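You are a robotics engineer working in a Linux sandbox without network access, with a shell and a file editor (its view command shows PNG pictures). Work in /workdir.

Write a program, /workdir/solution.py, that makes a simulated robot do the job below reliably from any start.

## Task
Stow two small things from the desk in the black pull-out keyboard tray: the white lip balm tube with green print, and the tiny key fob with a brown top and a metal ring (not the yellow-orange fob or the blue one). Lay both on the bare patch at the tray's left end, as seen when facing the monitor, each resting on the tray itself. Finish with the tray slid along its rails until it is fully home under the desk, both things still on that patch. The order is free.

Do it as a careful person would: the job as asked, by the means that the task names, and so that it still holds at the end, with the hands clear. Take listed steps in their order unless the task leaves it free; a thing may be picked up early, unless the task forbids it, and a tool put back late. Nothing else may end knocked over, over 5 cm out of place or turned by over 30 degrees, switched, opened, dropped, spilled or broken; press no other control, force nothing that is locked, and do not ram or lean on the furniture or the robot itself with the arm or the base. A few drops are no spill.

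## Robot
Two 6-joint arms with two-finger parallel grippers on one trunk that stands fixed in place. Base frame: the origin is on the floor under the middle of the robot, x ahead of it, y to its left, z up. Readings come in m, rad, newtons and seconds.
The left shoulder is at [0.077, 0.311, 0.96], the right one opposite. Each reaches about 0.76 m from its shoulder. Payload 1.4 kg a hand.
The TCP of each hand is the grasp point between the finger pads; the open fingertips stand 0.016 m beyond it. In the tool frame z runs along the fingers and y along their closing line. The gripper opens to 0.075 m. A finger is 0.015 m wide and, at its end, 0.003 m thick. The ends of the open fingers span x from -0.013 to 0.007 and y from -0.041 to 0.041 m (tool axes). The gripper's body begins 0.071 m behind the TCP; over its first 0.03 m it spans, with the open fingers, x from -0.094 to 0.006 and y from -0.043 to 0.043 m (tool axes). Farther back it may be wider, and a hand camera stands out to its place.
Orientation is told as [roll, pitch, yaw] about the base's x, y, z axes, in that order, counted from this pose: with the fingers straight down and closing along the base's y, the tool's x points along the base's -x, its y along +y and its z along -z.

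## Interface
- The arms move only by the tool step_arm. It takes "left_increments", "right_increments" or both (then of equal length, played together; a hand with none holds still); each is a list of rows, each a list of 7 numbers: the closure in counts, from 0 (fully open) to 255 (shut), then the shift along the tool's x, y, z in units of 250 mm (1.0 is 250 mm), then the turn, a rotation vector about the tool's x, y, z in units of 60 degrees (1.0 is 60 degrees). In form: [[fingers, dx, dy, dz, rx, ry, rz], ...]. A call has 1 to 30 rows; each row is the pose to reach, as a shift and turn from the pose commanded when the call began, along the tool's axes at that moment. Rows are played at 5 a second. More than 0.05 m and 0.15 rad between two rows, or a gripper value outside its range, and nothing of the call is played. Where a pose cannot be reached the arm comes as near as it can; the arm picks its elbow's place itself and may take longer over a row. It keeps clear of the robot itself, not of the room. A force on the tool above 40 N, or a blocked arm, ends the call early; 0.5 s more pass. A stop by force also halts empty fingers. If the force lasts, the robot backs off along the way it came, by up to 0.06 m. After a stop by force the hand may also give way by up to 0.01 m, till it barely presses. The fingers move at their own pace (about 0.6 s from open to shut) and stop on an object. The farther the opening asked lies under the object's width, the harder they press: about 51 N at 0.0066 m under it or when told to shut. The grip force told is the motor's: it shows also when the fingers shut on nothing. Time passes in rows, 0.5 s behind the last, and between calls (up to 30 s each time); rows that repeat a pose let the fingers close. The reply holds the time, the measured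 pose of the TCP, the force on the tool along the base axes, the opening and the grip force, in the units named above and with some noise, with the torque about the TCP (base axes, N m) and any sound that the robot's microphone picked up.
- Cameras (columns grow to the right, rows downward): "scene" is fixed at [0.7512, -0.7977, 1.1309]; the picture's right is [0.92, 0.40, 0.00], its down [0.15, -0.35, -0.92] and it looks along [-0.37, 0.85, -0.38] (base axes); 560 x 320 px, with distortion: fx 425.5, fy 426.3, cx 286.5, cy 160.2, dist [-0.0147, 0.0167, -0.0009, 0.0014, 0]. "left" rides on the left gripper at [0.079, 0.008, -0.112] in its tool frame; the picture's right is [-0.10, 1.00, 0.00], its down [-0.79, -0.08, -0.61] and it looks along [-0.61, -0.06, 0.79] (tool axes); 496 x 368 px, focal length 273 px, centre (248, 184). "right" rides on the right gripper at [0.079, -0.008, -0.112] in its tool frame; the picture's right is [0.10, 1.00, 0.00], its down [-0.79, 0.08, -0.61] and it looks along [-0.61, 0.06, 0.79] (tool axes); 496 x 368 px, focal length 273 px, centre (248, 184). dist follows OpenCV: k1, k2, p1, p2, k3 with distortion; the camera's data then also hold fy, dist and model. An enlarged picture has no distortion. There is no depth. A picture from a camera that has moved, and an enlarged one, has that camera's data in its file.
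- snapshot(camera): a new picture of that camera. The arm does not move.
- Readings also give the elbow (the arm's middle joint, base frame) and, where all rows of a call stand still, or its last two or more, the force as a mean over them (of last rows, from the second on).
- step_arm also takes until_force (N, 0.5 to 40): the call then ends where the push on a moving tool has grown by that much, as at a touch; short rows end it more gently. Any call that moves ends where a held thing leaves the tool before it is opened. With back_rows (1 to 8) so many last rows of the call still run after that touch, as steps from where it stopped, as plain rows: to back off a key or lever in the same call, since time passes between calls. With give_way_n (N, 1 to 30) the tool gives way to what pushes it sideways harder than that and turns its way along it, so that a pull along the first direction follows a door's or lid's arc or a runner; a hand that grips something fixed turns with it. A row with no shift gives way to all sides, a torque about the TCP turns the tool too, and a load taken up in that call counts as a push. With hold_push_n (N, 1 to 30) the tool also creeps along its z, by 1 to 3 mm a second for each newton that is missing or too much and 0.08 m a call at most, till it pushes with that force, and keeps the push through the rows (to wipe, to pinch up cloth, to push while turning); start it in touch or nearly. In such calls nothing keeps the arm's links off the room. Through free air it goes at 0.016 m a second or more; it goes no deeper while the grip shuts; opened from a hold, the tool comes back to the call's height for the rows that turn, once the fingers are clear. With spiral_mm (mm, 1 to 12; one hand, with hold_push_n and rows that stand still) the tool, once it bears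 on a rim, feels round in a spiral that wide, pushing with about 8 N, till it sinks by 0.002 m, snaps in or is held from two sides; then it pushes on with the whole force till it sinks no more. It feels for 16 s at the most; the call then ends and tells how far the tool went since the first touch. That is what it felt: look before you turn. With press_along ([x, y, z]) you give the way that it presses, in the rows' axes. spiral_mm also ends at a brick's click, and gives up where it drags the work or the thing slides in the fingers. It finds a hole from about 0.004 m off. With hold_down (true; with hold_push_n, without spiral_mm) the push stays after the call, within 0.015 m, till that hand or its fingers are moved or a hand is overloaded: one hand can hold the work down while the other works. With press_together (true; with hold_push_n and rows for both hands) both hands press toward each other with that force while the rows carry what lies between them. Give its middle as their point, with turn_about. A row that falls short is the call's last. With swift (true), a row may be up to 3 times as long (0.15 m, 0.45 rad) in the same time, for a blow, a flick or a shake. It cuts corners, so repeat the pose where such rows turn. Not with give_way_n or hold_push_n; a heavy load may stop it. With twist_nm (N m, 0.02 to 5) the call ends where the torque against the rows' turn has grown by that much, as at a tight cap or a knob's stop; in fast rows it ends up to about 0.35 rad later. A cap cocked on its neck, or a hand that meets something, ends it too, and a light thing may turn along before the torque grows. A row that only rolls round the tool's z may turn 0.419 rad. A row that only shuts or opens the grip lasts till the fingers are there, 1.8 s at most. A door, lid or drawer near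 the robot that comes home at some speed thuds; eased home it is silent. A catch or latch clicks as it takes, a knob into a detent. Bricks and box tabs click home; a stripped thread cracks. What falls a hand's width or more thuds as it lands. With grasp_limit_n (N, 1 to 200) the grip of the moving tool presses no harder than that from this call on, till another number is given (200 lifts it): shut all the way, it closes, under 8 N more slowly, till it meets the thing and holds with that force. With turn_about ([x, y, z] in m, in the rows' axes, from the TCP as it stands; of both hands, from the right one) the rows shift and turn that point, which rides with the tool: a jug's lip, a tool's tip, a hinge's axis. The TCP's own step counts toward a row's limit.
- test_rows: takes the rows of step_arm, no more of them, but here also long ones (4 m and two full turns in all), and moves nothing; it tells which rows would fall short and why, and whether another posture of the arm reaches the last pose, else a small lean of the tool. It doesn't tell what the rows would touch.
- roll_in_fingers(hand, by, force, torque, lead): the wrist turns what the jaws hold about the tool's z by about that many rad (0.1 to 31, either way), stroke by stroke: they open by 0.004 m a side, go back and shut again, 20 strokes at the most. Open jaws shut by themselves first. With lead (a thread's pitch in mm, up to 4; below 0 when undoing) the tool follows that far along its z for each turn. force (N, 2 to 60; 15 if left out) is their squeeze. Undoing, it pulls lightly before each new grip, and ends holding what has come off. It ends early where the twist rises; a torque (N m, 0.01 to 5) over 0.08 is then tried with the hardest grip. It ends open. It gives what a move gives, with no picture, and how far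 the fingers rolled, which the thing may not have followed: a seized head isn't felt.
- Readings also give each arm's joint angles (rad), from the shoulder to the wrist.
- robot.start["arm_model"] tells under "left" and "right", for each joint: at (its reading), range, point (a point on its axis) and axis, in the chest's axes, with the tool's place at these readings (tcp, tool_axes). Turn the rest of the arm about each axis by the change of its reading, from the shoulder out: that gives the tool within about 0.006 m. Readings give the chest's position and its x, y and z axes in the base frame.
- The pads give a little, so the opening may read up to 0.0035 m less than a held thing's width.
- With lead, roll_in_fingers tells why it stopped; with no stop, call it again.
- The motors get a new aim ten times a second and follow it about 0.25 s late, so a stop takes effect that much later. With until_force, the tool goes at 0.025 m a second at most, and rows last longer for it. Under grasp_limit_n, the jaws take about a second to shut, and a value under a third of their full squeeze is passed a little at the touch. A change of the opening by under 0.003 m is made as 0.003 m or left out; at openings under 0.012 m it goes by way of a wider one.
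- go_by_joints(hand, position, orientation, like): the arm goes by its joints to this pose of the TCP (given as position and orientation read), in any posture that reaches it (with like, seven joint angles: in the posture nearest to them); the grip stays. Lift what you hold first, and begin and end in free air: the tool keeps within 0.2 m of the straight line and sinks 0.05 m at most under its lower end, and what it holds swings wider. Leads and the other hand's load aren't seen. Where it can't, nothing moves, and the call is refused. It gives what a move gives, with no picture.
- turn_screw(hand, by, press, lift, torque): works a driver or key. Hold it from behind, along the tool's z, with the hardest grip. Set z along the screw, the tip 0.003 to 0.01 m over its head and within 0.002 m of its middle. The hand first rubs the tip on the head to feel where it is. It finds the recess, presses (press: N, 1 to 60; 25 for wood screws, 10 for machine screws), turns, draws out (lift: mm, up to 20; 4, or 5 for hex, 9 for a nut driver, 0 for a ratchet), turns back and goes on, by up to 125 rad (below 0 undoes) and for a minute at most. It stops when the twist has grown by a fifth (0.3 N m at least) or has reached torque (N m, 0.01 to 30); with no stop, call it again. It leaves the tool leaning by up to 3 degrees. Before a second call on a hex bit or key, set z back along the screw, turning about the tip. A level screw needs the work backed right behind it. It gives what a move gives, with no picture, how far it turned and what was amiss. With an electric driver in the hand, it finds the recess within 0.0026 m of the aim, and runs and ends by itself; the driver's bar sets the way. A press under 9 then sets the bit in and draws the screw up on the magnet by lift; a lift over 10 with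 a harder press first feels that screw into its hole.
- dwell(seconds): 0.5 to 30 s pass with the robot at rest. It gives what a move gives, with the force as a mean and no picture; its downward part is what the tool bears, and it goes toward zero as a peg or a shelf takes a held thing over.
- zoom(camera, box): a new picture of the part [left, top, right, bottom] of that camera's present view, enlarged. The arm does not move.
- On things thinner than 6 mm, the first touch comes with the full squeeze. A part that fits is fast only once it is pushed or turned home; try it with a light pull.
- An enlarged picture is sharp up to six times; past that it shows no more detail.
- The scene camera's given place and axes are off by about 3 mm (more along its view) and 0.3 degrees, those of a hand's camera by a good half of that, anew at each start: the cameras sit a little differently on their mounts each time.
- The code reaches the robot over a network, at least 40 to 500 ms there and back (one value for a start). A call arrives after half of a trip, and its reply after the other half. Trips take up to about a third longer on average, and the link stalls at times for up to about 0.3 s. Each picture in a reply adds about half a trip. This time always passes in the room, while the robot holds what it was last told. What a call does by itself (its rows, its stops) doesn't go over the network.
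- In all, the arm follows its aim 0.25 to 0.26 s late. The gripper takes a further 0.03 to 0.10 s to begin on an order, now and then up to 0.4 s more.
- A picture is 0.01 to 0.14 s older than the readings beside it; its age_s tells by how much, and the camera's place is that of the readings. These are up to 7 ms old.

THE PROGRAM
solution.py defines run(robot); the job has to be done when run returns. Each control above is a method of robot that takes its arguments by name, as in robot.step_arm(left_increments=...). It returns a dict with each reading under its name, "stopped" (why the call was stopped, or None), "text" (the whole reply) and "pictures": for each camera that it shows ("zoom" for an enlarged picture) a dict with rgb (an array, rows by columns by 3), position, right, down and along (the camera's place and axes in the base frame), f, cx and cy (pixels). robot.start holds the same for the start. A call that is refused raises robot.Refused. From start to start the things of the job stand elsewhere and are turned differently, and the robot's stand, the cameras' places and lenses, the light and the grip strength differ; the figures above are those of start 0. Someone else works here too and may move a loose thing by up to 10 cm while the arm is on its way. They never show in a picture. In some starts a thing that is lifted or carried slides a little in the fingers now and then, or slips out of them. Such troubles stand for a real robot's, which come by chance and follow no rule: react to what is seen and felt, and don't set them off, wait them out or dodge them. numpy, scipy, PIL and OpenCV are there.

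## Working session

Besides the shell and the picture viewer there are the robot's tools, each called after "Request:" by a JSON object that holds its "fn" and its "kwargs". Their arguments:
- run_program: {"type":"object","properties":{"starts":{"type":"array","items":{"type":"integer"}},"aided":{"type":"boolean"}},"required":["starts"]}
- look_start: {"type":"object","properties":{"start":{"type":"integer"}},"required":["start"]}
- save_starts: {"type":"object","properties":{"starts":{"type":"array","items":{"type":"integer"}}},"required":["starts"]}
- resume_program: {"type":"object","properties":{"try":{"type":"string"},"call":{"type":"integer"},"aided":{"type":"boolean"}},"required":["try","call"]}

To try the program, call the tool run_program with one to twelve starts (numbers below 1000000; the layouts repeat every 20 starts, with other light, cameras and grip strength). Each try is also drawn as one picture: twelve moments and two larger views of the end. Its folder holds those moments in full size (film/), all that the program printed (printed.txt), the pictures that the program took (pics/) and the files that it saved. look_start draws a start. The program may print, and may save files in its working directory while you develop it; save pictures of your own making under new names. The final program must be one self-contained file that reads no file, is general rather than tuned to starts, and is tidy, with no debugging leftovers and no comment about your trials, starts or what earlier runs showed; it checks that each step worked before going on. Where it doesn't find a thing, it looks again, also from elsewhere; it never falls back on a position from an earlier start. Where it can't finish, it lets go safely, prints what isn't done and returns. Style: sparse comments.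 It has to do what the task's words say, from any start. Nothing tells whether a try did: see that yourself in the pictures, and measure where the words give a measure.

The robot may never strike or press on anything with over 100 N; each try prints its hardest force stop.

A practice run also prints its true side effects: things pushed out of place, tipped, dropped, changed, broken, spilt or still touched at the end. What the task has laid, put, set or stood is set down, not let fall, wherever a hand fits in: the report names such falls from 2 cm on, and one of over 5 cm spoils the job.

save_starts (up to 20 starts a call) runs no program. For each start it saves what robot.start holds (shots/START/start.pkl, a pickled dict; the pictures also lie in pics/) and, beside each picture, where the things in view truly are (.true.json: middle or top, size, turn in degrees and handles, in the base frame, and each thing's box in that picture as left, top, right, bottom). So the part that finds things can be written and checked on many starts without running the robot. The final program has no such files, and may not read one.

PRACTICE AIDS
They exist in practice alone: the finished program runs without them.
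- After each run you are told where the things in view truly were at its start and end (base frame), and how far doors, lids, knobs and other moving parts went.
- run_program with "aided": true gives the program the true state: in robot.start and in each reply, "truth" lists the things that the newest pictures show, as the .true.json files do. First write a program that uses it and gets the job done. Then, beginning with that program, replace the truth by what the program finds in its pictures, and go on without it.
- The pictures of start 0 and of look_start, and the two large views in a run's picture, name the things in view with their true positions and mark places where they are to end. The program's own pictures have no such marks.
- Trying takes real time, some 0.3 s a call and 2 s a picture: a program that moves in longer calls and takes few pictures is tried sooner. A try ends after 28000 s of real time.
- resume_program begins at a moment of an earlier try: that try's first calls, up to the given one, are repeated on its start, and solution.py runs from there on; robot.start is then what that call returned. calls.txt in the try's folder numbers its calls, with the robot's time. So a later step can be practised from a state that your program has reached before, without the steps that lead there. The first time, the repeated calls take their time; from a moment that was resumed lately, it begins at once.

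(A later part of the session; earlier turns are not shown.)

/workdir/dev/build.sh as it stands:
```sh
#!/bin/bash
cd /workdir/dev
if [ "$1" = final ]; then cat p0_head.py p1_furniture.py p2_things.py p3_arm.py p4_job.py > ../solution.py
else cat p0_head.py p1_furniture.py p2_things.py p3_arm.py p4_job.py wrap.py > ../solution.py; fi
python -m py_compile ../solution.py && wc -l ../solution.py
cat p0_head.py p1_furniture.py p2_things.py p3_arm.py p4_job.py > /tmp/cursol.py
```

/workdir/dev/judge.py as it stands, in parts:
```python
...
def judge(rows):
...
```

```bash
cd /workdir/dev; cat judge.py; PYTHONPATH=.:.. python3 - <<'E'
from judge import judge
judge([(820,(0.487,-0.119),(0.622,0.047),125,(0.639,-0.001),30),(821,(0.487,-0.048),(0.617,0.118),-46,(0.65,0.097),-150),(822,(0.381,-0.083),(0.511,0.083),-45,(0.529,0.037),45),(823,(0.487,-0.048),(0.614,0.123),-46,(0.647,0.093),-136),(824,(0.416,-0.119),(0.545,0.059),-49,(0.575,0.027),-136),(825,(0.487,-0.118),(0.623,0.045),-49,(0.644,0.006),-160),(826,(0.451,-0.083),(0.582,0.081),-43,(0.594,0.043),40),(827,(0.487,-0.048),(0.619,0.123),-47,(0.639,0.084),-146),(828,(0.416,-0.119),(0.549,0.041),-51,(0.565,0.0),24),
(2000,(0.487,-0.119),(0.619,0.048),-50,(0.635,-0.004),34),(2005,(0.487,-0.119),(0.621,0.046),-48,(0.656,0.012),-158),(2012,(0.381,-0.083),(0.515,0.084),-47,(0.574,0.065),-174),(829,(0.451,-0.012),(0.584,0.155),-45,(0.675,0.165),-179),(2016,(0.487,-0.048),(0.618,0.111),-52,(0.635,0.075),-25),(2002,(0.381,-0.083),(0.51,0.086),-46,(0.527,0.04),45)])
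E
grep -n -A14 "undisturbed() -> False" ../runs/036_start829/trace.txt | cut -c1-210; grep -n -B4 -A10 "undisturbed() -> False" ../runs/036_start2012/trace.txt | cut -c1-210; ./build.sh final; sed -n '/def feel_tray/,$p' ../solution.py
```

```text
import numpy as np,sys
# start, start tray top, balm end, fob button end or None, fob middle, fob yaw
def judge(rows):
    for n,top,balm,byaw,fob,yaw in rows:
        c=np.array(top)+.1697
        def d(p): v=np.array(p)-c; return np.array([v[0]-v[1],v[0]+v[1]])/2**.5
        a=np.radians(byaw+45); R=np.array([[np.cos(a),-np.sin(a)],[np.sin(a),np.cos(a)]])
        b=d(balm)+np.array([(x,y) for x in(-.008,.008) for y in(-.04,.03)])@R.T
        a=np.radians(yaw-45); R=np.array([[np.cos(a),-np.sin(a)],[np.sin(a),np.cos(a)]])
        foot=np.array([(-7.5,-7.5),(-7.5,7.5),(7.5,7.5),(16,4),(21,-29),(25.5,-25),(18.7,-27)])/1000-[.010,-.011]
        f=d(fob)+foot@R.T
        m=lambda p:(np.array([.052,.09])-np.abs(p)).min()*1000
        print(n,'balm',d(balm).round(3),f'margin {m(b):.0f} mm | fob',d(fob).round(3),f'margin {m(f):.0f} mm')
820 balm [-0.022 -0.027] margin 17 mm | fob [ 0.024 -0.049] margin 17 mm
821 balm [-0.025 -0.031] margin 18 mm | fob [ 0.013 -0.022] margin 23 mm
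822 balm [-0.025 -0.031] margin 19 mm | fob [ 0.02 -0.05] margin 17 mm
823 balm [-0.031 -0.029] margin 12 mm | fob [ 0.013 -0.027] margin 21 mm
824 balm [-0.035 -0.023] margin 7 mm | fob [ 0.009 -0.024] margin 25 mm
825 balm [-0.019 -0.029] margin 21 mm | fob [ 0.023 -0.041] margin 14 mm
826 balm [-0.023 -0.031] margin 18 mm | fob [ 0.012 -0.05 ] margin 21 mm
827 balm [-0.028 -0.026] margin 15 mm | fob [ 0.014 -0.039] margin 21 mm
828 balm [-0.019 -0.033] margin 17 mm | fob [ 0.021 -0.05 ] margin 19 mm
2000 balm [-0.025 -0.029] margin 16 mm | fob [ 0.023 -0.054] margin 16 mm
2005 balm [-0.022 -0.029] margin 20 mm | fob [ 0.027 -0.028] margin 10 mm
2012 balm [-0.023 -0.027] margin 19 mm | fob [0.032 0.001] margin 9 mm
829 balm [-0.024 -0.028] margin 20 mm | fob [0.033 0.044] margin 9 mm
2016 balm [-0.02  -0.035] margin 14 mm | fob [ 0.018 -0.048] margin 18 mm
2002 balm [-0.028 -0.029] margin 15 mm | fob [ 0.016 -0.05 ] margin 20 mm
91:[129 t160.2] undisturbed() -> False |fob [0.038  0.0469 0.573 ] yaw 136 tilt 3 |balm [-0.0189 -0.0328  0.576 ] yaw 91 tilt 90
92-[132 t170.6] travel([ 0.147  -0.4104  0.97  ](46,-0,-0)) -> True @[ 0.1456 -0.4086  0.9696](46,-0,-0) d[ 1. -2.  0.] F[-5. -0. -4.] w0.0 cpu1.3
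93-[132 t170.6] withdraw_right() -> None cpu1.3
94-[133 t176.7] travel([-0.04 -0.13  0.68](90,5,-0)) -> True @[-0.0382 -0.1281  0.6844](90,5,1) d[-2. -2. -4.] F[-0.  1. -0.] w0.032
95-[134 t176.7] spot(lip balm, view) -> S(-0.0196 -0.0363 89 lv0.5661 sc0.97 L0) |fob [0.0377 0.0306 0.581 ] yaw 136 tilt 3 |balm [-0.0189 -0.0328  0.576 ] yaw 91 tilt 90
96-[134 t176.7] spot(key fob, view) -> None |fob [0.0377 0.0306 0.581 ] yaw 136 tilt 3 |balm [-0.0189 -0.0328  0.576 ] yaw 91 tilt 90
97-[134 t176.7] search(lip balm) -> S(-0.0196 -0.0363 89 lv0.5661 sc0.97 L0)
98-[135 t177.8] travel([-0.04 -0.13  0.68](90,5,-0)) -> True @[-0.0383 -0.1282  0.6843](90,5,1) d[-2. -2. -4.] F[ 0. -0.  1.] w0.032
99-[136 t177.8] spot(key fob, view) -> None |fob [0.0377 0.0306 0.581 ] yaw 136 tilt 3 |balm [-0.0189 -0.0328  0.576 ] yaw 91 tilt 90
100-[137 t179.6] travel([ 0.   -0.06  0.68](90,5,-0)) -> True @[ 0.0013 -0.0622  0.6855](90,5,1) d[-1.  2. -6.] F[-7. -1.  1.] w0.032
101-[138 t179.6] spot(key fob, view) -> S(0.0351 0.0262 133 lv0.5661 sc0.94 L0) |fob [0.0377 0.0306 0.581 ] yaw 136 tilt 3 |balm [-0.0189 -0.0328  0.576 ] yaw 91 tilt 90
102-[138 t179.6] search(key fob) -> S(0.0351 0.0262 133 lv0.5661 sc0.94 L0)
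103-[139 t185.9] travel([-0.13 -0.03  0.8 ](0,24,-0)) -> True @[-0.1303 -0.0316  0.7986](0,23,-0) d[0. 2. 1.] F[ 3. -1. -2.] w0.032
104-[140 t186.9] set_opening(0.0) -> True @[ 0.1463 -0.4086  0.9701](46,0,-0) d[ 1. -2. -0.] F[-3. -0. -1.] w0.0 |fob [0.0377 0.0306 0.581 ] yaw 136 tilt 3 |balm [-0.0189 -0.0328  0.576 ] yaw 91 tilt 90
105-[141 t192.2] travel([ 0.025 -0.098  0.673](90,45,-0), (-0.05, 0.3, -0.35, -0.05, 0.7, 1.0)) -> True @[ 0.0263 -0.1008  0.6751](89,45,-0) d[-1.  3. -2.] F[ 1. -2.  4.] w0.0
87-  push [124] @[ 0.1808 -0.1676  0.5742](90,64,0) d[-1. -0. -2.] F[-1. -0.  3.] tray 0.2396
88-[124 t172.5] settle([ 0.18   -0.168   0.5744](90,64,-0)) -> True @[ 0.1808 -0.1676  0.5742](90,64,0) d[-1. -0. -2.] F[-1. -0.  3.] w0.0
89-   aside lip balm S(-0.0107 -0.0355 92 lv0.5680 sc0.85 L0)
90-   aside key fob S(0.0433 -0.0174 141 lv0.5680 sc0.94 L0)
91:[125 t172.5] undisturbed() -> False |fob [0.0306 0.0101 0.573 ] yaw 141 tilt 3
92-[128 t183.7] travel([ 0.1221 -0.3392  0.97  ](45,-0,-0)) -> True @[ 0.1211 -0.3383  0.9663](45,-0,-1) d[ 1. -1.  4.] F[-1.  0. -2.] w0.0 cpu1.3
93-[128 t183.7] withdraw_right() -> None cpu1.3
94-[130 t193.3] travel([-0.04 -0.13  0.68](90,-3,-4)) -> True @[-0.0371 -0.1269  0.6863](90,-3,-3) d[-3. -3. -6.] F[-3.  1.  1.] w0.0323 cpu1.3
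95-[131 t193.3] spot(lip balm, view) -> S(-0.0218 -0.0362 90 lv0.5711 sc0.97 L0) |fob [ 0.0306 -0.0054  0.581 ] yaw 141 tilt 3 |balm [-0.0246 -0.0251  0.576 ] yaw 90 tilt 90
96-[131 t193.3] spot(key fob, view) -> None |fob [ 0.0306 -0.0054  0.581 ] yaw 141 tilt 3 |balm [-0.0246 -0.0251  0.576 ] yaw 90 tilt 90
97-[131 t193.3] search(lip balm) -> S(-0.0218 -0.0362 90 lv0.5711 sc0.97 L0) cpu1.6
98-[132 t194.6] travel([-0.04 -0.13  0.68](90,-3,-4)) -> True @[-0.0371 -0.127   0.6863](90,-3,-3) d[-3. -3. -6.] F[-4.  2.  1.] w0.0323
99-[133 t194.6] spot(key fob, view) -> None |fob [ 0.0306 -0.0054  0.581 ] yaw 141 tilt 3 |balm [-0.0246 -0.0251  0.576 ] yaw 90 tilt 90
100-[134 t196.6] travel([ 0.   -0.06  0.68](90,5,-0)) -> True @[ 0.0006 -0.0627  0.686 ](90,4,0) d[-1.  3. -6.] F[-2. -0.  1.] w0.0323
101-[135 t196.6] spot(key fob, view) -> S(0.0352 -0.0127 140 lv0.5711 sc0.96 L0) |fob [ 0.0306 -0.0054  0.581 ] yaw 141 tilt 3 |balm [-0.0246 -0.0251  0.576 ] yaw 90 tilt 90
1188 ../solution.py
    def feel_tray(self):
        """The height at which to push the tray's thin front edge, felt from above beside the keyboard."""
        arm = self.right
        for _ in range(3):
            spot = arm.near((0.025, TRAY_FRONT + 0.02, TRAY_TOP + 0.045), tool(90, 45))
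            if not (spot and arm.travel(drawn(spot, 0.06), BEFORE_TRAY) and arm.move(spot) and arm.settle(spot, 0.003)):
                raise Trouble("the right hand didn't get to the tray")
            level = arm.touch_down(TRAY_TOP - 0.03)
            arm.lift(0.02 if level else 0.08)
            if level:
                return level - 0.005
            arm.frame = arm.frame.shifted(0.0, 0.025)  # the fingers went down in front of it
        raise Trouble("the tray's edge wasn't felt")

    def watch_tray(self, marks, y):
        """The things ride on the tray: they show if it follows the fingers, and so where these should end."""
        moves = [now.y - mark.y for now, mark in zip(self.side_view(), marks) if now and mark]
        slid = min(moves, key=lambda move: abs(y - move - TRAY_FRONT + 0.01), default=None)
        self.tray_follows = slid > 0.008 if moves else -self.right.force[1] > 7
        if moves and self.tray_follows:
            self.home, self.doubt = y - slid + TRAY_TRAVEL + 0.001, 0.016
        return self.tray_follows

    def push(self, pose, height, marks):
        """Push on till the tray stands at its stop. False if the fingers miss or lose its edge, or it sticks."""
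        arm, step, still, touching = self.right, 0.006, 0, False
        for _ in range(100):
            aimed, before = arm.aim[0], arm.pose[0]
            # The soft arm gives way downward under the push: aim higher by a share of its lag.
            rise = np.interp(aimed[1] - before[1], [0.0, 0.025, 0.125], [0.0, 0.017, 0.045]) + height - before[2]
            goal = np.array([aimed[0], aimed[1] + step, height + rise]), pose(before[1] + step, height)[1]
            went = arm.move(goal, 1.3 * step)
            _, y, z = arm.pose[0]
            lag, force = arm.aim[0][1] - y, -arm.force[1]
            if went and abs(z - height) > 0.012 or lag > 0.11 or y > self.home + 0.05:
                return False
            if not touching and lag > 0.0075:
                touching, height = True, z - 0.003  # bearing down a little, the fingers push lengthwise, like a strut
            if not self.tray_follows and y > PAST_EDGE and not self.watch_tray(marks, y):
                return False
            still = 0 if y - before[1] > 0.4 * step else still + 1
            under_way = not still and y > self.home - TRAY_TRAVEL + 0.012
            if under_way and force > np.median(self.drags[-7:]) - 5:
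                self.drags.append(force)
            strain = np.linalg.norm(arm.force)
            at_stop = still and (force > np.median(self.drags[-7:]) + max(8.5 - 1.5 * still, 4) or strain > 30)
            short = self.home - self.doubt - y
            if not went or strain > 37 or at_stop and short < 0:
                return short < 0
            step = 0.02 if under_way and short > 0.025 else 0.006 if short > 0.008 else 0.003
        return False

    def approach_tray(self):
        """Set the right hand's shut fingers before the tray's edge. Returns their way and their height."""
        arm = self.right
        arm.set_opening(SHUT, grasp_limit_n=GRIP_FORCE)
        height, pose = self.feel_tray(), self.plan_push()
        ready = pose(BEFORE_EDGE, height)
        if not (arm.move(drawn(ready, 0.04)) and arm.move(ready, 0.06) and arm.settle(ready)):
            raise Trouble("the right hand didn't get before the tray")
        return pose, height

    def close_tray(self, pose, height):
        arm, marks = self.right, self.side_view()
        for _ in range(8):
            closed = self.push(pose, height, marks)
            _, y, z = arm.pose[0]
            back = y - 0.045
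            if y > PAST_EDGE and not self.tray_follows:  # they passed over it
                back, height = BEFORE_EDGE, height - 0.01
            elif abs(height - z) > 0.008:
                height += 0.004 * np.sign(height - z)
            ready = pose(back, height)
            arm.move(pose(back, z), 0.06)
            if closed or not (arm.move(ready, 0.06) and arm.settle(ready)):
                break
        arm.move(pose(min(back - 0.02, TRAY_FRONT + 0.07), height))
        if not closed:
            raise Trouble("the tray didn't slide all the way")


def run(robot):
    job = Job(robot)
    try:
        job.do()
        print("Done: the key fob and the lip balm lie on the patch, and the tray is home.")
    except (Trouble, robot.Refused) as trouble:
        undone = [f"the {thing.name} isn't stowed" for thing in job.unstowed()] + ["the tray isn't home"]
        print(f"Not done ({trouble}): {', '.join(undone)}.")
        if job.holding:
            job.let_go()
```

```bash
cd /workdir; cp solution.py dev/final_v4.py; grep -c "development logging\|pickle" solution.py
```

```text
0
```

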